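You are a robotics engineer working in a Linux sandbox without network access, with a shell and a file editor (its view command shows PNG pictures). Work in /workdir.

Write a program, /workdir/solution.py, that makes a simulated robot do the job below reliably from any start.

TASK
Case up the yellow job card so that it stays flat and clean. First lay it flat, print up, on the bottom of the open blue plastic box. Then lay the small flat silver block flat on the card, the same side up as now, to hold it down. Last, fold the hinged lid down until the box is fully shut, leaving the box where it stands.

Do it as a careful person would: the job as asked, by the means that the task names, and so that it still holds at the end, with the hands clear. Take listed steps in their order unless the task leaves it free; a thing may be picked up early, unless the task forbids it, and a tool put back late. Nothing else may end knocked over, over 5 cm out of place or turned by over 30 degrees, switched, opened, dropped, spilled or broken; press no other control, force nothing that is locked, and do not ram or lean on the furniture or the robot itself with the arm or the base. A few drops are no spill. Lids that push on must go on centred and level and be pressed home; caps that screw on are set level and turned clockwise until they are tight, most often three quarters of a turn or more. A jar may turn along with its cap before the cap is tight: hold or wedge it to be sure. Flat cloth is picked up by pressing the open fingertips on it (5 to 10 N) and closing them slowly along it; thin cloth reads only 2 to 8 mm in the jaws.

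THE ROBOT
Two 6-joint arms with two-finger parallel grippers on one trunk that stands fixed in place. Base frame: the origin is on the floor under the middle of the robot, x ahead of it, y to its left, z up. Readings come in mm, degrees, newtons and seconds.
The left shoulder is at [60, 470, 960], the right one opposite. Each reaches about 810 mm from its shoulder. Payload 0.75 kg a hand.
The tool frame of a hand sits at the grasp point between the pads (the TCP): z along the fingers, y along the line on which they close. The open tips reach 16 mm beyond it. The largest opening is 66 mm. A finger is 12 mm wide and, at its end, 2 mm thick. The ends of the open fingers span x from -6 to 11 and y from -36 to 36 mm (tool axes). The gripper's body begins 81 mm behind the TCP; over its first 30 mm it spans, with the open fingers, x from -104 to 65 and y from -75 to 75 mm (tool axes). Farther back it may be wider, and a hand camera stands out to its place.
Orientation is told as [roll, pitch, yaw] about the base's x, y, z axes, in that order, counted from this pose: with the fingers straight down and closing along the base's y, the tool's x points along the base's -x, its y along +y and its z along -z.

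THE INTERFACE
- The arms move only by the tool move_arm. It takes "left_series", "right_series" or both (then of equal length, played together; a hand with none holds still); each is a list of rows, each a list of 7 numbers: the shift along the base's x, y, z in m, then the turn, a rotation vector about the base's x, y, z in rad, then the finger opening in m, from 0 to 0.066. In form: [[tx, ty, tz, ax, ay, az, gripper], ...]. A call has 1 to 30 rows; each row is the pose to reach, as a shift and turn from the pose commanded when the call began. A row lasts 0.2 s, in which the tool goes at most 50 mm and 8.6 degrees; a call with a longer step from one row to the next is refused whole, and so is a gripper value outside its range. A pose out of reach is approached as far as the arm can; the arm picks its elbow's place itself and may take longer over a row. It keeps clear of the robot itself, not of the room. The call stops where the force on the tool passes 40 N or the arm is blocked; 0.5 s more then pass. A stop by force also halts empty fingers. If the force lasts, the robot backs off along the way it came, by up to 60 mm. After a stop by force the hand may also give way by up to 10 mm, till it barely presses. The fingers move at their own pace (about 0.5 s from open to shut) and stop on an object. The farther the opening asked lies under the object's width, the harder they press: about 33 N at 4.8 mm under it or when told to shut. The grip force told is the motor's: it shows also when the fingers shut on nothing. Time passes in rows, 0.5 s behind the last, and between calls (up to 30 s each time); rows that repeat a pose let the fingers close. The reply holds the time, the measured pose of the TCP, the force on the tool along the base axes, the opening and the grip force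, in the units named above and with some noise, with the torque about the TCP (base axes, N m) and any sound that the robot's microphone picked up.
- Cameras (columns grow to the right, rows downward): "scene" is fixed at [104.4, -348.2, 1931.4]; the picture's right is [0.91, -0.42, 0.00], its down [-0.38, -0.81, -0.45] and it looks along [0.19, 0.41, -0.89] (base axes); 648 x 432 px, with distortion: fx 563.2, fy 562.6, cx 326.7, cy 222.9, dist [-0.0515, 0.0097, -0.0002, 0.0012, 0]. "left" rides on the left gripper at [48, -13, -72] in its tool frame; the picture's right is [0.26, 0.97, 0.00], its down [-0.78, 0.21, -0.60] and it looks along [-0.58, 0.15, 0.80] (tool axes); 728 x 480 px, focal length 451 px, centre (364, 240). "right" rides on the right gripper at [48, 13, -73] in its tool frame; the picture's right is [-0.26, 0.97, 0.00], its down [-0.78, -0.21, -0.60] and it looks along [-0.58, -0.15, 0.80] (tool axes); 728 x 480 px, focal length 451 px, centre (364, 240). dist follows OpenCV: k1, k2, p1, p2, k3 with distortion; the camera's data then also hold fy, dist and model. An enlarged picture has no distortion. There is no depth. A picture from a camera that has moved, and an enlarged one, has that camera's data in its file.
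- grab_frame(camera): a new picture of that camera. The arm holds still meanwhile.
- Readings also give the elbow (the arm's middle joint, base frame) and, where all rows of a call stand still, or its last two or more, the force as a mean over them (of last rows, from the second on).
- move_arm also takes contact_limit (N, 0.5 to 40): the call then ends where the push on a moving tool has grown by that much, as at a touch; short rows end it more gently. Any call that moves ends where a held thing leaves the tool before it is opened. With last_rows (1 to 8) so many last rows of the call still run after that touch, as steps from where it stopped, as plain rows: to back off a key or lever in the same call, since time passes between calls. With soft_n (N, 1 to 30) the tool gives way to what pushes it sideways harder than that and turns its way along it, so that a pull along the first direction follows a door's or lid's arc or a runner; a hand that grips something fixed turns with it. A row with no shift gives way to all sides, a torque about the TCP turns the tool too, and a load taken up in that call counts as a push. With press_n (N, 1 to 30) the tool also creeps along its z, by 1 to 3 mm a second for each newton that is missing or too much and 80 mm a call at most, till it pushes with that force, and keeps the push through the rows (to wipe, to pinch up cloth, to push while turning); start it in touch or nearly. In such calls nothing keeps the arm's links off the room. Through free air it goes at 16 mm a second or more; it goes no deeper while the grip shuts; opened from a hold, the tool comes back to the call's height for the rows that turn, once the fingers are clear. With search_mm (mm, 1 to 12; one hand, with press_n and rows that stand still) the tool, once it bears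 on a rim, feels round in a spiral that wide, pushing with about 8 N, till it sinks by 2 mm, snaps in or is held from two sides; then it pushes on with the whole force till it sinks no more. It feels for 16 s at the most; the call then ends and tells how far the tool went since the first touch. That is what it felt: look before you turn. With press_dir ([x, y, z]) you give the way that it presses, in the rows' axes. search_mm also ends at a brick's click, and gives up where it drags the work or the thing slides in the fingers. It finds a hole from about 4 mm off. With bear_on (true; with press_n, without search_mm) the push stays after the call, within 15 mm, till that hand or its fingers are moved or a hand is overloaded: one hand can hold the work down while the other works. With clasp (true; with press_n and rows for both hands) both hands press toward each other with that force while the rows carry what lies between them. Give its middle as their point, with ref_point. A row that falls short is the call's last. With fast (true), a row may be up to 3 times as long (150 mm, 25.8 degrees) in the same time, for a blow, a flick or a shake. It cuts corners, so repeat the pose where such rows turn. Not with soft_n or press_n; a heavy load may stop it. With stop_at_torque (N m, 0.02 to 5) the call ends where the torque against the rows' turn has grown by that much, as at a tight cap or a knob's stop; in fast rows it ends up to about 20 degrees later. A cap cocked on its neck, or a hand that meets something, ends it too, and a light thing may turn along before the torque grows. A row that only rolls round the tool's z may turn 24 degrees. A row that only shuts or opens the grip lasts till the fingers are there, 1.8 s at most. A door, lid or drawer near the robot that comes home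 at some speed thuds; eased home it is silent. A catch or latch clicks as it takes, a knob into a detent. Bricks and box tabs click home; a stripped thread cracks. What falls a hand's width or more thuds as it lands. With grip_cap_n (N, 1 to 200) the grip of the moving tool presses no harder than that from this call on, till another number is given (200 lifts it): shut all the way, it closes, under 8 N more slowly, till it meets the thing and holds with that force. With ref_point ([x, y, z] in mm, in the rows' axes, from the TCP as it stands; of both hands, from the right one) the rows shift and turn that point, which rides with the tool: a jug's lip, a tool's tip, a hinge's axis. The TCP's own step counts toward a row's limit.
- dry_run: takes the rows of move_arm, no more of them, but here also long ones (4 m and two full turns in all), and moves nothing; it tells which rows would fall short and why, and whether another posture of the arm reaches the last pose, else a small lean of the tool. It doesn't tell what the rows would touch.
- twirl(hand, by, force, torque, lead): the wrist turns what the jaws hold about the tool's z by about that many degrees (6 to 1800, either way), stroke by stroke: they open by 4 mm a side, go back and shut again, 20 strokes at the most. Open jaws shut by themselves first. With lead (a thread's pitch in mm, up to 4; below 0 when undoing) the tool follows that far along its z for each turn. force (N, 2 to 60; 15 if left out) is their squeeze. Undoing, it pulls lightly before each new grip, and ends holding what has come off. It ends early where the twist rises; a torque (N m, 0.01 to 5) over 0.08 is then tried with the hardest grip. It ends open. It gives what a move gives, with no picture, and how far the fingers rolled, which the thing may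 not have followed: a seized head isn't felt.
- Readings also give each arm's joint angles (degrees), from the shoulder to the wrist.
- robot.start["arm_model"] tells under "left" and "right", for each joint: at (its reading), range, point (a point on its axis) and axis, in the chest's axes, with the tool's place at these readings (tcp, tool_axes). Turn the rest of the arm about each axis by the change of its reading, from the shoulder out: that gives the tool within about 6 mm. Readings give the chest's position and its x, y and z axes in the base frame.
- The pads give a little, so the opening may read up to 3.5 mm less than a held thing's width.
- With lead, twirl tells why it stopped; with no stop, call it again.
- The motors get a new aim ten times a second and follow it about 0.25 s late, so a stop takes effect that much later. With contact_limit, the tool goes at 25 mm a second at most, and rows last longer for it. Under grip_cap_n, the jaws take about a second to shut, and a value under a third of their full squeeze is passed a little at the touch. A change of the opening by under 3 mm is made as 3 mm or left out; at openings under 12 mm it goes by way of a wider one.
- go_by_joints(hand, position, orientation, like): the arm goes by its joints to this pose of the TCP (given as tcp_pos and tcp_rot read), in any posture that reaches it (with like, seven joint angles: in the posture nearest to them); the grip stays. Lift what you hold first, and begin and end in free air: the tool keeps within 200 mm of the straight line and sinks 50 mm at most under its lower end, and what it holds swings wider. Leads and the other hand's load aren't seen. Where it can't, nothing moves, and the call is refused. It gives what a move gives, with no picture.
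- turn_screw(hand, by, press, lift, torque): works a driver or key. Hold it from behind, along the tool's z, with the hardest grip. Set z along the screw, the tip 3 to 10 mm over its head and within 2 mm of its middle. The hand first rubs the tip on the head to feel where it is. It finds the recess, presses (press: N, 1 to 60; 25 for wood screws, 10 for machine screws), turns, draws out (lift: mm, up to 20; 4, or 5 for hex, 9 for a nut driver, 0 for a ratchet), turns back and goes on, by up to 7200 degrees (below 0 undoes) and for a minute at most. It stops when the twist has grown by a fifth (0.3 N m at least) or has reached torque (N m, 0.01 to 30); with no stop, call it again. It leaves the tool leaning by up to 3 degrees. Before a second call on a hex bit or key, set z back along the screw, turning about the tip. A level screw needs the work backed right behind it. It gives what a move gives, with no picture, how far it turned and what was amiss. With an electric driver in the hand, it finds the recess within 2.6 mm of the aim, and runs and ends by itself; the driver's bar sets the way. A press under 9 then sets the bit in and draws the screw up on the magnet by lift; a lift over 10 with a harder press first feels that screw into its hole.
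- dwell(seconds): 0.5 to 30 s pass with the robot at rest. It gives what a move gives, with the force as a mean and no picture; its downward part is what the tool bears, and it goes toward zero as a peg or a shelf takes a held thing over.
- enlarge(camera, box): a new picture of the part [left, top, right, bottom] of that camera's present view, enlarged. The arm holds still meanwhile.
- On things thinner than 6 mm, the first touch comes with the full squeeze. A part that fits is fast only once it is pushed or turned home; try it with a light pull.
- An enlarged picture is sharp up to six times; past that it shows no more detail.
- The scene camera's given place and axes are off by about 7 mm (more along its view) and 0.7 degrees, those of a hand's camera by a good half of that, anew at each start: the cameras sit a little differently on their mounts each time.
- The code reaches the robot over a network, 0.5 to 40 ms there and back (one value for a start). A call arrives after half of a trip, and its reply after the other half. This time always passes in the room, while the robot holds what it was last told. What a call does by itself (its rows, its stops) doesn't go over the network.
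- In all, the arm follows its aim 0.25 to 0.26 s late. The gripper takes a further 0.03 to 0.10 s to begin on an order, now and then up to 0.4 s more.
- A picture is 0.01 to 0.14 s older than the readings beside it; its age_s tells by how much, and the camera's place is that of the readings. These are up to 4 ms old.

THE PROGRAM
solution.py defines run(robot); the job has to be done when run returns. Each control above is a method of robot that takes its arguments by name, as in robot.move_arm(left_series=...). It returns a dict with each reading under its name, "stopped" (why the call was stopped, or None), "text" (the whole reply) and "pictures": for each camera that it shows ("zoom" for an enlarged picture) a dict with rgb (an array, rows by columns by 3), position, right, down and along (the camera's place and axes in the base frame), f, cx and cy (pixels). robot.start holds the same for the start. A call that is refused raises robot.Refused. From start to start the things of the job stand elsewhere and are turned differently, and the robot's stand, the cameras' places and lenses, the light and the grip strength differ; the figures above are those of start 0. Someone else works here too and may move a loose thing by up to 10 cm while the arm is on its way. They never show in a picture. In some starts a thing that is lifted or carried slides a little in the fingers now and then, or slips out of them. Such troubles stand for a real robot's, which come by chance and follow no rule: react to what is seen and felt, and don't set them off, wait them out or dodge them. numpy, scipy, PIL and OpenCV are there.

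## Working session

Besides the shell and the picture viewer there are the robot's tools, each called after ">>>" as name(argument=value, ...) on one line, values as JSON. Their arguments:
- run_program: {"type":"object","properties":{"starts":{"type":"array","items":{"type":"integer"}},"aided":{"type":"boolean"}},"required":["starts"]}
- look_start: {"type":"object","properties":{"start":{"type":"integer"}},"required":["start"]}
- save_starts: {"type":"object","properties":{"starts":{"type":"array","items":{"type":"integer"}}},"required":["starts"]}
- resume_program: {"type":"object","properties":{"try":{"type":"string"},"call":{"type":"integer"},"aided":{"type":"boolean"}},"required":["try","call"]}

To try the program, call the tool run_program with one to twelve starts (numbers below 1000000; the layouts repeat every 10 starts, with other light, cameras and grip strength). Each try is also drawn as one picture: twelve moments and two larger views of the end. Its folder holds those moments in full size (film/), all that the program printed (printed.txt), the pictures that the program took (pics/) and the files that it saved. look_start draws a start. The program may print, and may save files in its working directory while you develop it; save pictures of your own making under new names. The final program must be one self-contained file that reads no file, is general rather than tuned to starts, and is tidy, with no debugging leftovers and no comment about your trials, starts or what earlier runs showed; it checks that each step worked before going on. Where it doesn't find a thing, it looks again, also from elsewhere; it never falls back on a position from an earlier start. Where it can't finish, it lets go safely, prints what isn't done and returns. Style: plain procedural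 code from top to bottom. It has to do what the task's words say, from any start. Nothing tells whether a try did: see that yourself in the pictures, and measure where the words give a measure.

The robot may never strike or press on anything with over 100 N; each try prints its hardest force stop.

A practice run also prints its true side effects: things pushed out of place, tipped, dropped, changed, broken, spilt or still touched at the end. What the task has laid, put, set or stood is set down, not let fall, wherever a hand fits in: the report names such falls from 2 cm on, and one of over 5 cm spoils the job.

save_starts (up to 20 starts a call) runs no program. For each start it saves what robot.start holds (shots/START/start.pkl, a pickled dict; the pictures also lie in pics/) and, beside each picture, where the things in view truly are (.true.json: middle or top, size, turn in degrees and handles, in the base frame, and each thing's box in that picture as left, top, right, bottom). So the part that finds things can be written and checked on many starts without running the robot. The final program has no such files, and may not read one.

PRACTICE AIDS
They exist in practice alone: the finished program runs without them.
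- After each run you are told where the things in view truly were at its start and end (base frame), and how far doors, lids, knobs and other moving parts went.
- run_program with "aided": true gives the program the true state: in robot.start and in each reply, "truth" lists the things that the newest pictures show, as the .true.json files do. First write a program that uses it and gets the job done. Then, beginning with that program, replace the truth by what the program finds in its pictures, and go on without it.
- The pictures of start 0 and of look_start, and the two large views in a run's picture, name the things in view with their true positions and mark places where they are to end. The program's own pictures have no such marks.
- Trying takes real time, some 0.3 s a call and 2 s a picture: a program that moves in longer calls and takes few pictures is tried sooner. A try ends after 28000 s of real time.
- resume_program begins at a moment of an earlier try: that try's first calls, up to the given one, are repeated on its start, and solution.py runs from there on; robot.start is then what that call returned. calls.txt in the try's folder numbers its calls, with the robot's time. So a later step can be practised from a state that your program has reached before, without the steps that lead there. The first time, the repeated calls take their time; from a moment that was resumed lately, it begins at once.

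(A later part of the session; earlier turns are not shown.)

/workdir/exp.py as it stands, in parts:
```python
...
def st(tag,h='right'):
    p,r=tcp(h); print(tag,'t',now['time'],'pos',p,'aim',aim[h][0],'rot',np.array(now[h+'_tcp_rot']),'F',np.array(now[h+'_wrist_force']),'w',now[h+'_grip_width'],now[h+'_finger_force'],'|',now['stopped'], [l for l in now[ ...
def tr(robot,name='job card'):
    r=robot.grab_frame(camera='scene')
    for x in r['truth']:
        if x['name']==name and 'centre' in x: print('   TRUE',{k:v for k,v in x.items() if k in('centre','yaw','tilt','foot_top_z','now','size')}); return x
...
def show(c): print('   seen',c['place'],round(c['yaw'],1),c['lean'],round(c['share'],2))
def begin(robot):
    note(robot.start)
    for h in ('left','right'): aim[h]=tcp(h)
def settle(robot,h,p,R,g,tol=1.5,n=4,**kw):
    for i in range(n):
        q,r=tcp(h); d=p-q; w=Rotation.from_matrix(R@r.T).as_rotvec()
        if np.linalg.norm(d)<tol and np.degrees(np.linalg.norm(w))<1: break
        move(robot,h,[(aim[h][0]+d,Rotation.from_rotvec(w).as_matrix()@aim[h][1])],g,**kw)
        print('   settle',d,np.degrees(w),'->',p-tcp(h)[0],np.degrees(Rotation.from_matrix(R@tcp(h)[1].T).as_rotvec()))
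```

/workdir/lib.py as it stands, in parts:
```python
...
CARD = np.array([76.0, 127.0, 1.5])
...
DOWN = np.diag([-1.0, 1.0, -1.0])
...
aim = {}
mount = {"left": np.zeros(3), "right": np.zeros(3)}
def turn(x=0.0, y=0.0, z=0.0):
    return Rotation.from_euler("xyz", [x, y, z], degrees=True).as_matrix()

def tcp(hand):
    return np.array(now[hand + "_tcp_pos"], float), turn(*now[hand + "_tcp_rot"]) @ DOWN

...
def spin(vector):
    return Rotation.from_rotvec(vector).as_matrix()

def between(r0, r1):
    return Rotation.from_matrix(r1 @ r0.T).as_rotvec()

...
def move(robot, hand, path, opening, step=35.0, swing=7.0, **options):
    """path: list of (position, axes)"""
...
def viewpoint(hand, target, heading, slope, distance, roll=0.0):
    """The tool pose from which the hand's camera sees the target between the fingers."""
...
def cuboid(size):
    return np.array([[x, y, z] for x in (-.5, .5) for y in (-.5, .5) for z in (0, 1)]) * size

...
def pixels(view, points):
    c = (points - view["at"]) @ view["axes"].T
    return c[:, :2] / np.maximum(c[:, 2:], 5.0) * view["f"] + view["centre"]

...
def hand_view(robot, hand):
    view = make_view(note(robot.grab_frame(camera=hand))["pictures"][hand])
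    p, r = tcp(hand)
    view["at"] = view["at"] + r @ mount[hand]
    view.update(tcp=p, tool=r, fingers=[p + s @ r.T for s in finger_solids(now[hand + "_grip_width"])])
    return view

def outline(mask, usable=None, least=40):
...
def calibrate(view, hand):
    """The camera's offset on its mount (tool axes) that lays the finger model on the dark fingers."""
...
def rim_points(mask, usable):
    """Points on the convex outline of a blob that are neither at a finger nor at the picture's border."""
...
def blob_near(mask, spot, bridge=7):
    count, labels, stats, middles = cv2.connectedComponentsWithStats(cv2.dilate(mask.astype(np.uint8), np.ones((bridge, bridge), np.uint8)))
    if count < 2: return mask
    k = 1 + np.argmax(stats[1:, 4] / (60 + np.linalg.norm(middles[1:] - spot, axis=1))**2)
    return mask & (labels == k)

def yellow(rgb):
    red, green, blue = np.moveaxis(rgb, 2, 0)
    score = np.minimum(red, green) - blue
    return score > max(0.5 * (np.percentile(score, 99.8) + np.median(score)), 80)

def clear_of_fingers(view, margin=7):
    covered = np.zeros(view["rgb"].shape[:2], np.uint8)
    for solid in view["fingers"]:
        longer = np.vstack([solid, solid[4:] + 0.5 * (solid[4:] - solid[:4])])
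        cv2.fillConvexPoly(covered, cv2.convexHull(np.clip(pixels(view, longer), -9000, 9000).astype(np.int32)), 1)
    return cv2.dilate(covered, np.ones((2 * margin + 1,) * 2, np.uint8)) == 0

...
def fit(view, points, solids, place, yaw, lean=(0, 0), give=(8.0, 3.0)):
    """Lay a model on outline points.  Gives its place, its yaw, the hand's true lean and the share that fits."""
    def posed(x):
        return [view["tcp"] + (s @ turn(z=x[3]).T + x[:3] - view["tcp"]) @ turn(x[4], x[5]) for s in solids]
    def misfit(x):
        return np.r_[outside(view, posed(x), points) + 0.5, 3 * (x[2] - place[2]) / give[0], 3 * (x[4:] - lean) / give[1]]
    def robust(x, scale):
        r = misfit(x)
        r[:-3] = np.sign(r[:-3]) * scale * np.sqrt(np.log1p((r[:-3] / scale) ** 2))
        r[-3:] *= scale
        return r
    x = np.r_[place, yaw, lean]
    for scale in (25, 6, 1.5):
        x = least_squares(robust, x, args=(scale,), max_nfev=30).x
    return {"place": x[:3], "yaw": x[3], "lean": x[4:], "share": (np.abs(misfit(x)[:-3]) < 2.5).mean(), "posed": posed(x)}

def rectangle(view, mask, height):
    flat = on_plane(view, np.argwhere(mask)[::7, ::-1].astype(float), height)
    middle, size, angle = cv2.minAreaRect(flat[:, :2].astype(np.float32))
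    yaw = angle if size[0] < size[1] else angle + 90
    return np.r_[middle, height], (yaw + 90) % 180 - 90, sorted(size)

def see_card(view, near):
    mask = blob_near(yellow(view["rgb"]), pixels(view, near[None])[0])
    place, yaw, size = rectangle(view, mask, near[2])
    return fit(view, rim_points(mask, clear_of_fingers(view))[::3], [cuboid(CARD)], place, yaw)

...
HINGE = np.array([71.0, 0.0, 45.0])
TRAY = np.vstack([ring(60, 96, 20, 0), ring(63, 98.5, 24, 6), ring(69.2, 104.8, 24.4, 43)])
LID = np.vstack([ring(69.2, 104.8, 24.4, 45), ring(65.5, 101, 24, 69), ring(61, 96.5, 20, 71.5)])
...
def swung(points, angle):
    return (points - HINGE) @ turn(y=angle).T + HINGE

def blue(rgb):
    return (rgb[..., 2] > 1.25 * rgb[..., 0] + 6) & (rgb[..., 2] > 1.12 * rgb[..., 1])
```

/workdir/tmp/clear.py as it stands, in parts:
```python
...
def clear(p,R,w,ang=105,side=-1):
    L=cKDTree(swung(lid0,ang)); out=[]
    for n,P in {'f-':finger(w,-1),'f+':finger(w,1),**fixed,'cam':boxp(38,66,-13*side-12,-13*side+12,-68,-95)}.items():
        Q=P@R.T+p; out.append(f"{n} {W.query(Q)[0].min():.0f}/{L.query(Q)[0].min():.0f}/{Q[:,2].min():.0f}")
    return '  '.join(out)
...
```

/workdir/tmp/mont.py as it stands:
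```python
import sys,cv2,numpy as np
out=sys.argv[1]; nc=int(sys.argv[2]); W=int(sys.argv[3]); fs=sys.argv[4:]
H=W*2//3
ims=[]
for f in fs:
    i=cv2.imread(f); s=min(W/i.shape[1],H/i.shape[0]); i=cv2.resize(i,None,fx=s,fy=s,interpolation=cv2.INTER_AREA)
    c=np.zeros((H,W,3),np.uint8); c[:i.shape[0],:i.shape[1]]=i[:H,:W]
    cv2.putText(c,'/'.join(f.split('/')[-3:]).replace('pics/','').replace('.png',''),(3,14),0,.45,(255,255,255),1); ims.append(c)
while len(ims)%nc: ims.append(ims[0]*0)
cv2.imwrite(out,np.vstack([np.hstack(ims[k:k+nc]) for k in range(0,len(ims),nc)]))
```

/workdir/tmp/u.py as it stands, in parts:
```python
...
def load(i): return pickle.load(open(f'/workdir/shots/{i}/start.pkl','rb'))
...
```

```bash
cd /workdir
python3 - <<'EOF'
s=open('lib.py').read()
s=s.replace('''"share": (np.abs(misfit(x)[:-3]) < 2.5).mean(), "posed": posed(x)}''','''"share": (np.abs(misfit(x)[:-3]) < 2.5).mean(), "posed": posed(x),
            "axes": turn(x[4], x[5]).T @ turn(z=x[3]), "origin": view["tcp"] + (x[:3] - view["tcp"]) @ turn(x[4], x[5])}''')
s+='''
def see_box(view, near, yaw, angle=105.0):
    points = outline(blue(view["rgb"]), clear_of_fingers(view), 150)[::4]
    return fit(view, points, [TRAY, swung(LID, angle)], near, yaw)

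def seen_from(view, thing):
    """The same view with the thing's own frame for coordinates."""
    origin, axes = thing["origin"], thing["axes"]
    return {**view, "at": (view["at"] - origin) @ axes, "axes": view["axes"] @ axes,
            "fingers": [(f - origin) @ axes for f in view["fingers"]]}

def see_card_in(view, near, slope):
    mask = blob_near(yellow(view["rgb"]), pixels(view, near[None])[0])
    place, yaw, size = rectangle(view, mask, near[2])
    return fit({**view, "tcp": place}, rim_points(mask, clear_of_fingers(view))[::3], [cuboid(CARD)], place, yaw, (slope, 0), (25.0, 8.0))
'''
open('lib.py','w').write(s)
EOF
cat > e4.py <<'EOF'
def run(robot):
    begin(robot); h='right'
    mount[h]=np.array([-.1,-1.1,3.9]); b=np.array([460,20,900.])
    p,r=viewpoint('left',b+[20,0,25],-80,65,320,-130)
    move(robot,'left',[(p,r)],66); v=hand_view(robot,'left'); mount['left'],q=calibrate(v,'left'); print(mount,q)
    c=np.array([440,-421,900.])
    R=turn(90)@DOWN
    move(robot,h,[(c+[-15,-60,120],turn(45)@DOWN),(c+[-15,-110,45],R)],66); st('stand')
    k=see_card(hand_view(robot,h),c); show(k)
    E=turn(*k['lean']); Y=turn(z=k['yaw']); G=turn(z=-12)@turn(90)@DOWN; R=E.T@Y@G
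    g=k['place']+Y@[-12,-63.5+6,3]; p=g-R[:,2]*42
    move(robot,h,[(p,R)],66); settle(robot,h,p,R,66,2.5); st('level')
    move(robot,h,[(aim[h][0]+g-tcp(h)[0],aim[h][1])],66,step=15); settle(robot,h,g,R,66); st('in')
    move(robot,h,[aim[h]]*4,0); st('shut'); tr(robot)
    th=28; R1=E.T@turn(-th)@G
    hover=b+[-2,78,4+55]+turn(-th)@[-12,-121,0]
    move(robot,h,[(aim[h][0]+[0,0,25],aim[h][1]),(np.r_[g[:2]+[0,20],hover[2]],turn(-14)@R),(hover+[0,-190,10],R1),(hover,R1)],0,step=25); st('hover'); tr(robot)
    def watch(al):
        v=hand_view(robot,'left'); B=see_box(v,b,0); w=seen_from(v,B)
        K=see_card_in(w,np.array([0,20,tcp(h)[0][2]-900-25]),al)
        print('   box',B['place'],round(B['yaw'],1),round(B['share'],2),'card',K['origin']+b,Rotation.from_matrix(K['axes']).as_euler('xyz',degrees=True),round(K['share'],2)); tr(robot)
        return K
    K=watch(th)
    grip=np.array([-12,-57.5,.7])
    off=tcp(h)[0]-(K['origin']+K['axes']@grip+b); Ec=K['axes']@G@tcp(h)[1].T; print('off',off,np.degrees(Rotation.from_matrix(Ec).as_rotvec()))
    R1=turn(-th)@G; u0,vf=-2,79
    def goto(p,R,w,tol=2):
        P,Q=p+b+off,Ec.T@R
        move(robot,h,[(aim[h][0]+P-tcp(h)[0],spin(between(tcp(h)[1],Q))@aim[h][1])],w,step=8,swing=4); settle(robot,h,P,Q,w,tol,2); st('wp')
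    goto(np.array([u0,vf,4+14])+turn(-th)@[-12,-121,.7],R1,0); watch(th)
    goto(np.array([u0,vf,4+4])+turn(-th)@[-12,-121,.7],R1,0); watch(th)
    move(robot,h,[aim[h]]*3,14); watch(25)
    R2=turn(y=-14)@turn(x=18)@turn(z=-8)@DOWN
    for s,al,d,w in ((.3,20,21,26),(.6,14,19,44),(1,8.5,14,66)):
        R=spin(between(R1,R2)*s)@R1
        C=np.array([u0-12,vf-127*np.cos(np.radians(al)),4+127*np.sin(np.radians(al))])
        p=C-R@[3,-w/2-.08*d,16-d]; goto(p,R,w); watch(al)
    goto(p+[0,-11,0],R,66); watch(0)
    move(robot,h,[(aim[h][0]-R[:,2]*70,aim[h][1])],66,step=15); watch(0)
EOF
cat lib.py exp.py e4.py > solution.py
```

```text
(no output)
```

>>> resume_program(try="runs/004_start5", call=19, aided=true)

```text
start 5: the program ran to its end; ended at 51 s after 45 calls; force stops 0; side effects: none; picture: runs/009_start5/film.png
truly, at the start (base frame, mm): job card middle [440.0, -220.0, 901.0], turned -90.0 degrees; lunch box top [460.0, 20.0, 904.0], turned -90.0 degrees; gauge block middle [420.0, 230.0, 904.0], turned 0.0 degrees; lunch box lid middle [572.0, 20.0, 1010.0], turned to 105.0 degrees (shut 0.0, open 105.0); parts carton middle [460.0, 520.0, 935.0], turned -88.0 degrees; parts carton middle [460.0, 780.0, 935.0], turned -90.0 degrees
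truly, at the end (base frame, mm): job card middle [459.0, 42.0, 905.0], turned -87.0 degrees; lunch box top [458.0, 12.0, 904.0], turned -87.0 degrees; gauge block middle [420.0, 230.0, 904.0], turned 0.0 degrees; lunch box lid middle [569.0, 18.0, 1010.0], turned to 105.0 degrees (shut 0.0, open 105.0); lunch box middle [458.0, 12.0, 922.0], turned -87.0 degrees; stamps drawer middle [496.0, 50.0, 764.0], slid to 0.0 (shut 0.0, open 368.0); rubber stamp middle [620.0, 200.0, 939.0], turned -90.0 degrees; ink pad middle [800.0, 200.0, 908.0], turned 0.0 degrees; parts carton middle [460.0, 520.0, 935.0], turned -88.0 degrees
truly, parts that move: lunch box lid turns from 0 (shut) to 105 (open) degrees: 105 at the start, 105 to 105 on the way, 105 at the end; job clock mode dial turns from 0 (shut) to 70 (open) degrees: -0 at the start, -0 to -0 on the way, -0 at the end; stamps drawer slides from 0 (shut) to 368 (open) mm: 0 at the start, 0 to 0 on the way, 0 at the end
: 27, 'foot_top_z': [917.0, 977.0]}
   settle [-1.3 -0.3 -1.9] [-0.1 -0.1 -0.1] -> [-1.7 -0.6 -2.3] [-0.4  0.1 -0.1]
   settle [-1.7 -0.6 -2.3] [-0.4  0.1 -0.1] -> [-1.1 -0.2 -0.8] [-0.3  0.1 -0.1]
wp t 39.1 pos [454.2  -7.5 968.6] aim [454.6  -6.  959.1] rot [ 65.1  -2.9 -10.6] F [3.7 1.4 4. ] w 1.3 32.4 | None []
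   box [457.8  18.1 900.5] -0.7 0.49 card [458.4  41.8 934.9] [-29.1  -0.5   0.6] 1.0
   TRUE {'centre': [459.0, 43.0, 938.0], 'size': [127.0, 76.0, 2.0], 'yaw': -89.0, 'tilt': 27, 'foot_top_z': [907.0, 968.0]}
   box [457.6  18.1 900.5] -0.7 0.5 card [458.6  41.4 927.3] [-28.1   0.   -0.2] 0.99
   TRUE {'centre': [459.0, 43.0, 931.0], 'size': [127.0, 76.0, 2.0], 'yaw': -90.0, 'tilt': 25, 'foot_top_z': [902.0, 959.0]}
   settle [1.5 2.6 2.5] [ 0.1 -0.2 -0.1] -> [1.  0.6 0.9] [ 0.2 -0.1 -0.2]
wp t 42.9 pos [456.4  -8.4 957.2] aim [459.5  -3.9 953.5] rot [ 51.9  -4.7 -10.2] F [-11.3 -11.2   1.7] w 26.2 0.1 | None []
   box [457.8  17.7 900.8] -0.7 0.5 card [461.4  39.5 918.4] [-21.6   0.6   1.2] 0.99
   TRUE {'centre': [461.0, 42.0, 924.0], 'size': [127.0, 76.0, 2.0], 'yaw': -88.0, 'tilt': 19, 'foot_top_z': [902.0, 946.0]}
wp t 44.4 pos [458.1  -3.7 950. ] aim [460.6   0.2 945.5] rot [39.5 -6.8 -9.8] F [-14.6 -14.9  -2.8] w 44.1 0.0 | None []
   box [458.1  17.7 900.8] -0.7 0.54 card [463.   41.6 913.1] [-14.4   0.6   1.3] 0.99
   TRUE {'centre': [463.0, 45.0, 918.0], 'size': [127.0, 76.0, 2.0], 'yaw': -88.0, 'tilt': 13, 'foot_top_z': [902.0, 934.0]}
wp t 46.1 pos [457.2   4.4 938.5] aim [460.1   8.2 934.4] rot [22.  -8.5 -7.8] F [-17.7 -20.1  -4.4] w 65.9 0.0 | None []
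   box [458.4  17.8 901. ] -0.7 0.48 card [463.   44.6 900.2] [-5.9  1.  -0.3] 0.99
   TRUE {'centre': [463.0, 50.0, 905.0], 'size': [127.0, 76.0, 2.0], 'yaw': -90.0, 'tilt': 0, 'foot_top_z': [904.0, 906.0]}
   settle [ 0.9 -6.7  5.9] [ 0.2 -0.1 -0.5] -> [0.5 1.  5.8] [ 0.6 -0.7 -0.1]
   settle [0.5 1.  5.8] [ 0.6 -0.7 -0.1] -> [0.5 2.3 5.7] [ 0.4 -0.5  0.3]
wp t 48.7 pos [457.1  -9.  933.2] aim [462.   -8.7 946.4] rot [21.7 -8.3 -8.3] F [13.2 16.2  0.5] w 65.7 0.0 | None []
   box [455.8   9.1 901.7] 2.3 0.48 card [462.3  46.4 896.8] [-1.2  0.5 -0.8] 0.98
   TRUE {'centre': [459.0, 42.0, 905.0], 'size': [127.0, 76.0, 2.0], 'yaw': -87.0, 'tilt': 0, 'foot_top_z': [904.0, 906.0]}
   box [455.7   9.1 901.9] 2.3 0.65 card [462.4  46.1 897.1] [-1.2 -0.4 -0.5] 0.98
   TRUE {'centre': [459.0, 42.0, 905.0], 'size': [127.0, 76.0, 2.0], 'yaw': -87.0, 'tilt': 0, 'foot_top_z': [904.0, 906.0]}
```

```bash
cd /workdir; cut -c1-170 runs/009_start5/printed.txt | head -24; python3 tmp/mont.py tmp/a.png 3 430 $(ls runs/009_start5/pics/*left.png | sort | tail -9)
```

```text
{'left': array([-5.6,  0. ,  2.2]), 'right': array([-0.1, -1.1,  3.9])} 0.7660954
stand t 22.0 pos [ 422.8 -530.4  955.2] aim [ 425. -531.  945.] rot [89.9  1.3 -1.9] F [-10.6   9.    4.3] w 65.9 0.1 | None []
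   seen [ 449.4 -424.6  907.5] -0.5 [-2.4  0.1] 1.0
   settle [  2.    2.2 -14.4] [ 0.1 -0.5  1.6] -> [ 1.6 -0.5  2.2] [-0.5 -0.4  1. ]
   settle [ 1.6 -0.5  2.2] [-0.5 -0.4  1. ] -> [-0.2 -0.3  1.8] [-0.2 -0.1  0.2]
level t 24.5 pos [ 428.1 -522.7  907. ] aim [ 431.4 -521.2  896.6] rot [ 92.5   0.6 -12.6] F [-8.7  6.9  5.5] w 65.9 0.0 | None []
   settle [0.1 1.1 8.5] [-0.9 -1.2 -0.5] -> [-1.2 -0.5  0.5] [ 0.1 -0.1 -0. ]
in t 26.4 pos [ 438.1 -481.5  910. ] aim [ 440.3 -479.3  908.6] rot [ 92.2   0.5 -12.4] F [10.6 -7.2 -9.6] w 65.9 0.1 | None []
shut t 28.1 pos [ 438.2 -481.1  910.2] aim [ 440.3 -479.3  908.6] rot [ 92.2   0.3 -12.4] F [ 5.1 -3.8 -2.1] w 1.3 31.9 | None []
   TRUE {'centre': [440.0, -421.0, 903.0], 'size': [127.0, 76.0, 2.0], 'yaw': -89.0, 'tilt': 0, 'foot_top_z': [901.0, 904.0]}
hover t 33.7 pos [ 444.2  -13.2 1019.8] aim [ 446.    -8.8 1015.8] rot [ 64.3  -5.4 -12.6] F [-11.5 -10.9  -0.8] w 1.3 32.2 | None []
   TRUE {'centre': [453.0, 37.0, 990.0], 'size': [127.0, 76.0, 2.0], 'yaw': -93.0, 'tilt': 28, 'foot_top_z': [958.0, 1022.0]}
   box [457.6  18.  900.4] -0.7 0.56 card [451.9  36.6 989.6] [-28.9  -2.5  -1.8] 1.0
   TRUE {'centre': [452.0, 38.0, 990.0], 'size': [127.0, 76.0, 2.0], 'yaw': -93.0, 'tilt': 28, 'foot_top_z': [958.0, 1022.0]}
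off [ 7.1 -0.2  2.4] [-2.7 -2.3 -0.1]
   settle [ 1.8 -1.3 -0.7] [0.3 0.2 0.4] -> [ 0.9 -0.3  0.1] [-0.3  0.1 -0.1]
wp t 36.4 pos [452.2  -7.4 977.7] aim [456.7  -4.7 973.1] rot [ 65.1  -2.9 -10.6] F [-14.2  -9.6   2.2] w 1.3 32.0 | None []
   box [457.7  18.1 900.5] -0.7 0.54 card [456.7  42.7 945.5] [-28.5  -0.6   0.5] 0.99
   TRUE {'centre': [457.0, 43.0, 947.0], 'size': [127.0, 76.0, 2.0], 'yaw': -89.0, 'tilt': 27, 'foot_top_z': [917.0, 977.0]}
   settle [-1.3 -0.3 -1.9] [-0.1 -0.1 -0.1] -> [-1.7 -0.6 -2.3] [-0.4  0.1 -0.1]
   settle [-1.7 -0.6 -2.3] [-0.4  0.1 -0.1] -> [-1.1 -0.2 -0.8] [-0.3  0.1 -0.1]
wp t 39.1 pos [454.2  -7.5 968.6] aim [454.6  -6.  959.1] rot [ 65.1  -2.9 -10.6] F [3.7 1.4 4. ] w 1.3 32.4 | None []
   box [457.8  18.1 900.5] -0.7 0.49 card [458.4  41.8 934.9] [-29.1  -0.5   0.6] 1.0
   TRUE {'centre': [459.0, 43.0, 938.0], 'size': [127.0, 76.0, 2.0], 'yaw': -89.0, 'tilt': 27, 'foot_top_z': [907.0, 968.0]}
```

View /workdir/tmp/a.png

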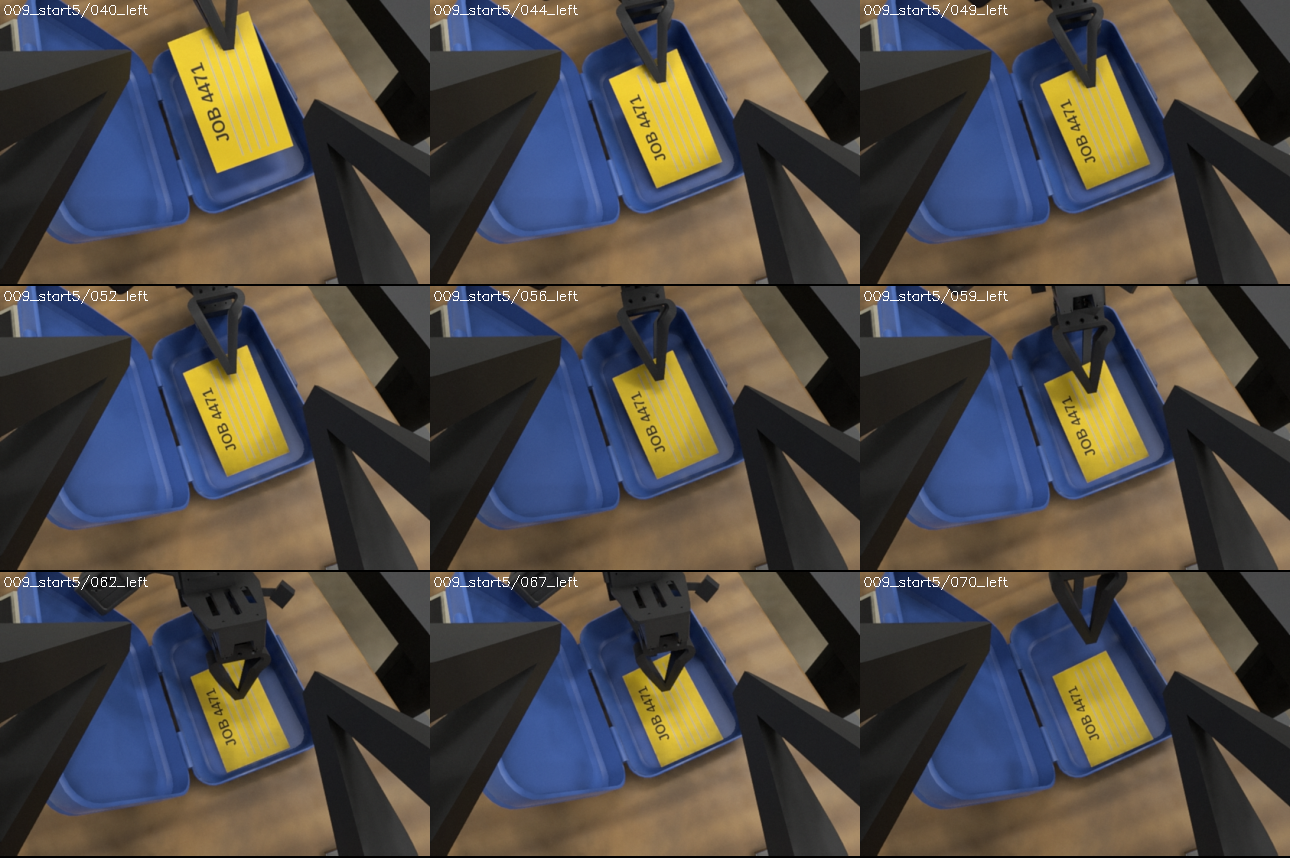

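```bash
cd /workdir
cat > tmp/blk.py <<'EOF'
import sys,pickle,json; sys.path.insert(0,'.')
from lib import *
T=[]
def crop(rgb,u,r):
    c=cv2.getRectSubPix(rgb,(2*r,2*r),(float(u[0]),float(u[1]))); f=cv2.GaussianBlur(c.astype(np.float32),(0,0),.8)+4
    w=np.clip((np.log(f[...,0]/f[...,2])+.2)*230,0,255).astype(np.uint8)
    T.append(np.vstack([cv2.resize(c,(108,108)),cv2.resize(np.dstack([w]*3),(108,108))]))
for i in range(20):
    d=pickle.load(open(f'shots/{i}/start.pkl','rb'))
    for t in json.load(open(f'shots/{i}/pics/000_scene.true.json'))['things']:
        if t['name']=='gauge block': b=t['box']; crop(d['pictures']['scene']['rgb'],((b[0]+b[2])/2,(b[1]+b[3])/2),20)
T=T[:18]
for i in range(20):
    d=pickle.load(open(f'shots/{i}/start.pkl','rb'))
    for t in json.load(open(f'shots/{i}/pics/000_left.true.json'))['things']:
        if t['name']=='gauge block' and len(T)<28: b=t['box']; crop(d['pictures']['left']['rgb'],((b[0]+b[2])/2,(b[1]+b[3])/2),40)
for run,js in (('008_start5',(5,6,7)),('008_start3',(5,6,7)),('007_start2',(5,9))):
    V,t=pickle.load(open(f'runs/{run}/V.pkl','rb'))
    for j in js: crop(V[j]['rgb'],pixels(V[j],np.array([t['gauge block']['centre']]))[0],100)
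while len(T)%12: T.append(T[0]*0)
cv2.imwrite('tmp/a.png',np.vstack([np.hstack(T[k:k+12]) for k in range(0,len(T),12)])[:,:,::-1])
EOF
python3 tmp/blk.py
```

```text
Traceback (most recent call last):
  File "/workdir/tmp/blk.py", line 16, in <module>
    if t['name']=='gauge block' and len(T)<28: b=t['box']; crop(d['pictures']['left']['rgb'],((b[0]+b[2])/2,(b[1]+b[3])/2),40)
                                                 ~^^^^^^^
KeyError: 'box'
```

View /workdir/tmp/a.png

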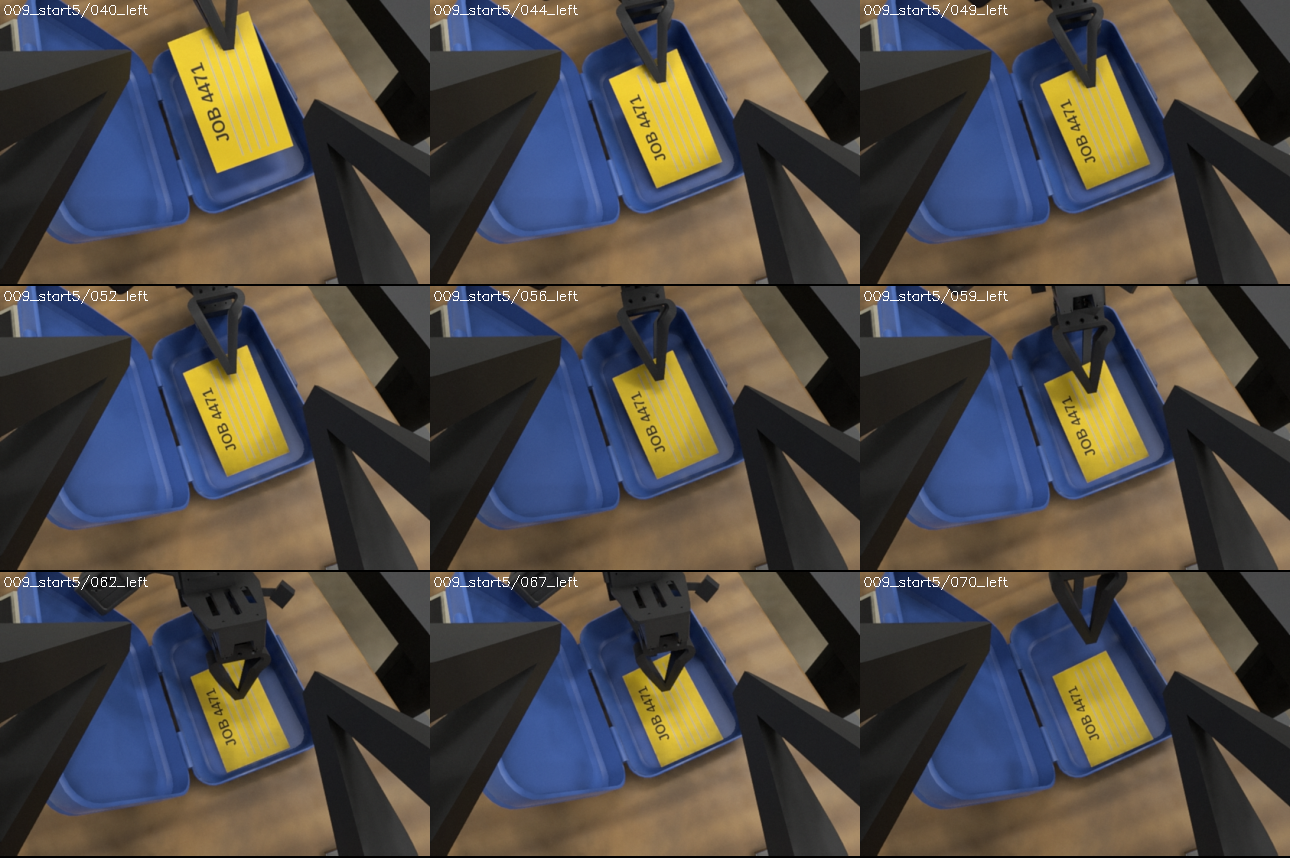

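```bash
cd /workdir && ls && cat lib.py
```

```text
e1.py
e2.py
e3.py
e4.py
exp.py
lib.py
pics
runs
shots
solution.py
start0
tmp
import numpy as np
import cv2
from scipy.optimize import least_squares
from scipy.spatial.transform import Rotation

CARD = np.array([76.0, 127.0, 1.5])
FINGER = np.array([[-1.4, 0, 16], [8.1, 0, 16], [-1.4, 1.4, 16], [8.1, 1.4, 16],
                   [-16.8, 3.8, -30], [16.8, 3.8, -30], [-16.8, 23.1, -30], [16.8, 23.1, -30]])
DOWN = np.diag([-1.0, 1.0, -1.0])
HAND_LENGTH, REACH = 200.0, 594.0
shoulder = {'left': np.array([60., 470, 960]), 'right': np.array([60., -470, 960])}
now = {}
aim = {}
mount = {"left": np.zeros(3), "right": np.zeros(3)}

def turn(x=0.0, y=0.0, z=0.0):
    return Rotation.from_euler("xyz", [x, y, z], degrees=True).as_matrix()

def tcp(hand):
    return np.array(now[hand + "_tcp_pos"], float), turn(*now[hand + "_tcp_rot"]) @ DOWN

def note(reply):
    now.update(reply)
    return reply

def spin(vector):
    return Rotation.from_rotvec(vector).as_matrix()

def between(r0, r1):
    return Rotation.from_matrix(r1 @ r0.T).as_rotvec()

def stretch(hand, p, r):
    """From the shoulder to the wrist."""
    return p - HAND_LENGTH * r[:, 2] - shoulder[hand]

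def move(robot, hand, path, opening, step=35.0, swing=7.0, **options):
    """path: list of (position, axes)"""
    poses = []
    p0, r0 = aim[hand]
    for p, r in path:
        w = between(r0, r)
        n = int(max(np.linalg.norm(p - p0) / step, np.degrees(np.linalg.norm(w)) / swing)) + 1
        for share in np.arange(1, n + 1) / n:
            q, axes = p0 + (p - p0) * share, spin(w * share) @ r0
            arm = stretch(hand, q, axes)
            poses.append((q - arm * max(0.0, 1 - REACH / np.linalg.norm(arm)), axes))
        p0, r0 = np.array(p, float), r
    for first in range(0, len(poses), 30):
        p0, r0 = aim[hand]
        part = poses[first:first + 30]
        rows = [[*((p - p0) / 1000), *between(r0, r), opening / 1000] for p, r in part]
        reply = note(robot.move_arm(**{hand + "_series": np.array(rows).tolist()}, **options))
        extra = [l for l in reply['text'].split('\n') if not l.startswith(('left_','right_','chest','time','left joints','right joints'))]
        if extra: print('   REPLY', extra)
        if reply["stopped"] or "short" in reply["text"]:
            aim[hand] = tcp(hand)
            return reply["stopped"] or "fell short"
        aim[hand] = part[-1]
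    return None

def viewpoint(hand, target, heading, slope, distance, roll=0.0):
    """The tool pose from which the hand's camera sees the target between the fingers."""
    side = 1 if hand == "left" else -1
    ray = np.array([-0.54, 0.14 * side, 0.83])
    sight = turn(y=slope, z=heading)[:, 0]
    level = turn(y=slope - 90 + np.degrees(np.arctan2(0.54, 0.83))) @ turn(x=-side * np.degrees(np.arcsin(0.14))) @ DOWN
    r = turn(z=heading) @ level
    r = Rotation.align_vectors([sight], [r @ ray])[0].as_matrix() @ r
    r = spin(sight * np.radians(roll)) @ r
    return target - distance * sight - r @ [48, -13 * side, -72], r

def cuboid(size):
    return np.array([[x, y, z] for x in (-.5, .5) for y in (-.5, .5) for z in (0, 1)]) * size

def finger_solids(width):
    return [(FINGER + [0, width / 2, 0]) * [1, side, 1] for side in (1, -1)]

def pixels(view, points):
    c = (points - view["at"]) @ view["axes"].T
    return c[:, :2] / np.maximum(c[:, 2:], 5.0) * view["f"] + view["centre"]

def outside(view, solids, points):
    result = np.full(len(points), np.inf)
    for solid in solids:
        flat = pixels(view, solid)
        hull = flat[cv2.convexHull(flat.astype(np.float32), returnPoints=False).ravel()]
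        edge = np.roll(hull, -1, 0) - hull
        normal = edge[:, ::-1] * [1, -1] / (np.linalg.norm(edge, axis=1)[:, None] + 1e-9)
        result = np.minimum(result, (points @ normal.T - (hull * normal).sum(1)).max(1))
    return result

def make_view(picture):
    return {"rgb": cv2.GaussianBlur(picture["rgb"].astype(np.float32), (0, 0), 1.0), "f": picture["f"],
            "centre": np.array([picture["cx"], picture["cy"]]), "at": np.array(picture["position"], float),
            "axes": np.array([picture[k] for k in ("right", "down", "along")], float)}

def hand_view(robot, hand):
    view = make_view(note(robot.grab_frame(camera=hand))["pictures"][hand])
    p, r = tcp(hand)
    view["at"] = view["at"] + r @ mount[hand]
    view.update(tcp=p, tool=r, fingers=[p + s @ r.T for s in finger_solids(now[hand + "_grip_width"])])
    return view

def outline(mask, usable=None, least=40):
    mask = cv2.morphologyEx(mask.astype(np.uint8), cv2.MORPH_OPEN, np.ones((3, 3), np.uint8))
    found = [c[:, 0] for c in cv2.findContours(mask, cv2.RETR_EXTERNAL, cv2.CHAIN_APPROX_NONE)[0] if len(c) >= least]
    points = np.vstack(found + [np.zeros((0, 2), int)])
    inner = (points > 2).all(1) & (points < np.array(mask.shape[::-1]) - 3).all(1)
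    points = points[inner]
    if usable is not None:
        points = points[usable[points[:, 1], points[:, 0]]]
    return points.astype(float)

def calibrate(view, hand):
    """The camera's offset on its mount (tool axes) that lays the finger model on the dark fingers."""
    light = np.log(view["rgb"].max(2) + 10)
    samples, normals = [], []
    for solid in view["fingers"]:
        ring = cv2.convexHull(pixels(view, solid).astype(np.float32), returnPoints=False).ravel()
        for a, b in zip(ring, np.roll(ring, -1)):
            if min(a, b) < 4:
                du, dv = np.diff(pixels(view, solid[[a, b]]), axis=0)[0]
                share = np.linspace(0.1, 0.9, 10) if max(a, b) < 4 else np.linspace(0.02, 0.55, 16)
                if np.hypot(du, dv) > 12:
                    samples += [solid[min(a, b)] + s * (solid[max(a, b)] - solid[min(a, b)]) for s in share]
                    normals += [np.array([dv, -du]) / np.hypot(du, dv)] * len(share)
    samples, normals = np.array(samples), np.array(normals)
    best = np.zeros(3)
    for pitch, count, reach in ((1.25, 12, 5.0), (0.4, 5, 2.5), (0.12, 5, 1.5)):
        shifts = best + pitch * np.mgrid[(slice(-count, count + 1),) * 3].reshape(3, -1).T
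        flat = pixels(view, (samples - (shifts @ view["tool"].T)[:, None]).reshape(-1, 3)).reshape(len(shifts), -1, 2)
        inner, outer = (cv2.remap(light, (flat + side * reach * normals).astype(np.float32), None, cv2.INTER_LINEAR,
                                  borderMode=cv2.BORDER_REPLICATE) for side in (-1, 1))
        score = np.tanh((outer - inner) / 0.5).mean(1)
        best = shifts[score.argmax()]
    return best, score.max()

def rim_points(mask, usable):
    """Points on the convex outline of a blob that are neither at a finger nor at the picture's border."""
    points = outline(mask, None, 20)
    if len(points) < 20: return points
    hull = np.zeros(mask.shape, np.uint8)
    cv2.polylines(hull, [cv2.convexHull(np.argwhere(mask)[:, ::-1].astype(np.int32))], True, 1, 5)
    u, v = points.astype(int).T
    return points[(hull[v, u] > 0) & usable[v, u]]

def blob_near(mask, spot, bridge=7):
    count, labels, stats, middles = cv2.connectedComponentsWithStats(cv2.dilate(mask.astype(np.uint8), np.ones((bridge, bridge), np.uint8)))
    if count < 2: return mask
    k = 1 + np.argmax(stats[1:, 4] / (60 + np.linalg.norm(middles[1:] - spot, axis=1))**2)
    return mask & (labels == k)

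def yellow(rgb):
    red, green, blue = np.moveaxis(rgb, 2, 0)
    score = np.minimum(red, green) - blue
    return score > max(0.5 * (np.percentile(score, 99.8) + np.median(score)), 80)

def clear_of_fingers(view, margin=7):
    covered = np.zeros(view["rgb"].shape[:2], np.uint8)
    for solid in view["fingers"]:
        longer = np.vstack([solid, solid[4:] + 0.5 * (solid[4:] - solid[:4])])
        cv2.fillConvexPoly(covered, cv2.convexHull(np.clip(pixels(view, longer), -9000, 9000).astype(np.int32)), 1)
    return cv2.dilate(covered, np.ones((2 * margin + 1,) * 2, np.uint8)) == 0

def on_plane(view, points, height):
    rays = np.c_[(points - view["centre"]) / view["f"], np.ones(len(points))] @ view["axes"]
    return view["at"] + rays * ((height - view["at"][2]) / np.minimum(rays[:, 2], -0.05))[:, None]

def fit(view, points, solids, place, yaw, lean=(0, 0), give=(8.0, 3.0)):
    """Lay a model on outline points.  Gives its place, its yaw, the hand's true lean and the share that fits."""
    def posed(x):
        return [view["tcp"] + (s @ turn(z=x[3]).T + x[:3] - view["tcp"]) @ turn(x[4], x[5]) for s in solids]
    def misfit(x):
        return np.r_[outside(view, posed(x), points) + 0.5, 3 * (x[2] - place[2]) / give[0], 3 * (x[4:] - lean) / give[1]]
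    def robust(x, scale):
        r = misfit(x)
        r[:-3] = np.sign(r[:-3]) * scale * np.sqrt(np.log1p((r[:-3] / scale) ** 2))
        r[-3:] *= scale
        return r
    x = np.r_[place, yaw, lean]
    for scale in (25, 6, 1.5):
        x = least_squares(robust, x, args=(scale,), max_nfev=30).x
    return {"place": x[:3], "yaw": x[3], "lean": x[4:], "share": (np.abs(misfit(x)[:-3]) < 2.5).mean(), "posed": posed(x),
            "axes": turn(x[4], x[5]).T @ turn(z=x[3]), "origin": view["tcp"] + (x[:3] - view["tcp"]) @ turn(x[4], x[5])}

def rectangle(view, mask, height):
    flat = on_plane(view, np.argwhere(mask)[::7, ::-1].astype(float), height)
    middle, size, angle = cv2.minAreaRect(flat[:, :2].astype(np.float32))
    yaw = angle if size[0] < size[1] else angle + 90
    return np.r_[middle, height], (yaw + 90) % 180 - 90, sorted(size)

def see_card(view, near):
    mask = blob_near(yellow(view["rgb"]), pixels(view, near[None])[0])
    place, yaw, size = rectangle(view, mask, near[2])
    return fit(view, rim_points(mask, clear_of_fingers(view))[::3], [cuboid(CARD)], place, yaw)

def ring(a, b, radius, z):
    angles = np.radians([0, 22.5, 45, 67.5, 90])
    corner = np.c_[a - radius + radius * np.cos(angles), b - radius + radius * np.sin(angles), np.full(5, z)]
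    return np.vstack([corner * [sx, sy, 1] for sx in (1, -1) for sy in (1, -1)])

HINGE = np.array([71.0, 0.0, 45.0])
TRAY = np.vstack([ring(60, 96, 20, 0), ring(63, 98.5, 24, 6), ring(69.2, 104.8, 24.4, 43)])
LID = np.vstack([ring(69.2, 104.8, 24.4, 45), ring(65.5, 101, 24, 69), ring(61, 96.5, 20, 71.5)])
FLOOR = 4.0

def swung(points, angle):
    return (points - HINGE) @ turn(y=angle).T + HINGE

def blue(rgb):
    return (rgb[..., 2] > 1.25 * rgb[..., 0] + 6) & (rgb[..., 2] > 1.12 * rgb[..., 1])

def see_box(view, near, yaw, angle=105.0):
    points = outline(blue(view["rgb"]), clear_of_fingers(view), 150)[::4]
    return fit(view, points, [TRAY, swung(LID, angle)], near, yaw)

def seen_from(view, thing):
    """The same view with the thing's own frame for coordinates."""
    origin, axes = thing["origin"], thing["axes"]
    return {**view, "at": (view["at"] - origin) @ axes, "axes": view["axes"] @ axes,
            "fingers": [(f - origin) @ axes for f in view["fingers"]]}

def see_card_in(view, near, slope):
    mask = blob_near(yellow(view["rgb"]), pixels(view, near[None])[0])
    place, yaw, size = rectangle(view, mask, near[2])
    return fit({**view, "tcp": place}, rim_points(mask, clear_of_fingers(view))[::3], [cuboid(CARD)], place, yaw, (slope, 0), (25.0, 8.0))
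```

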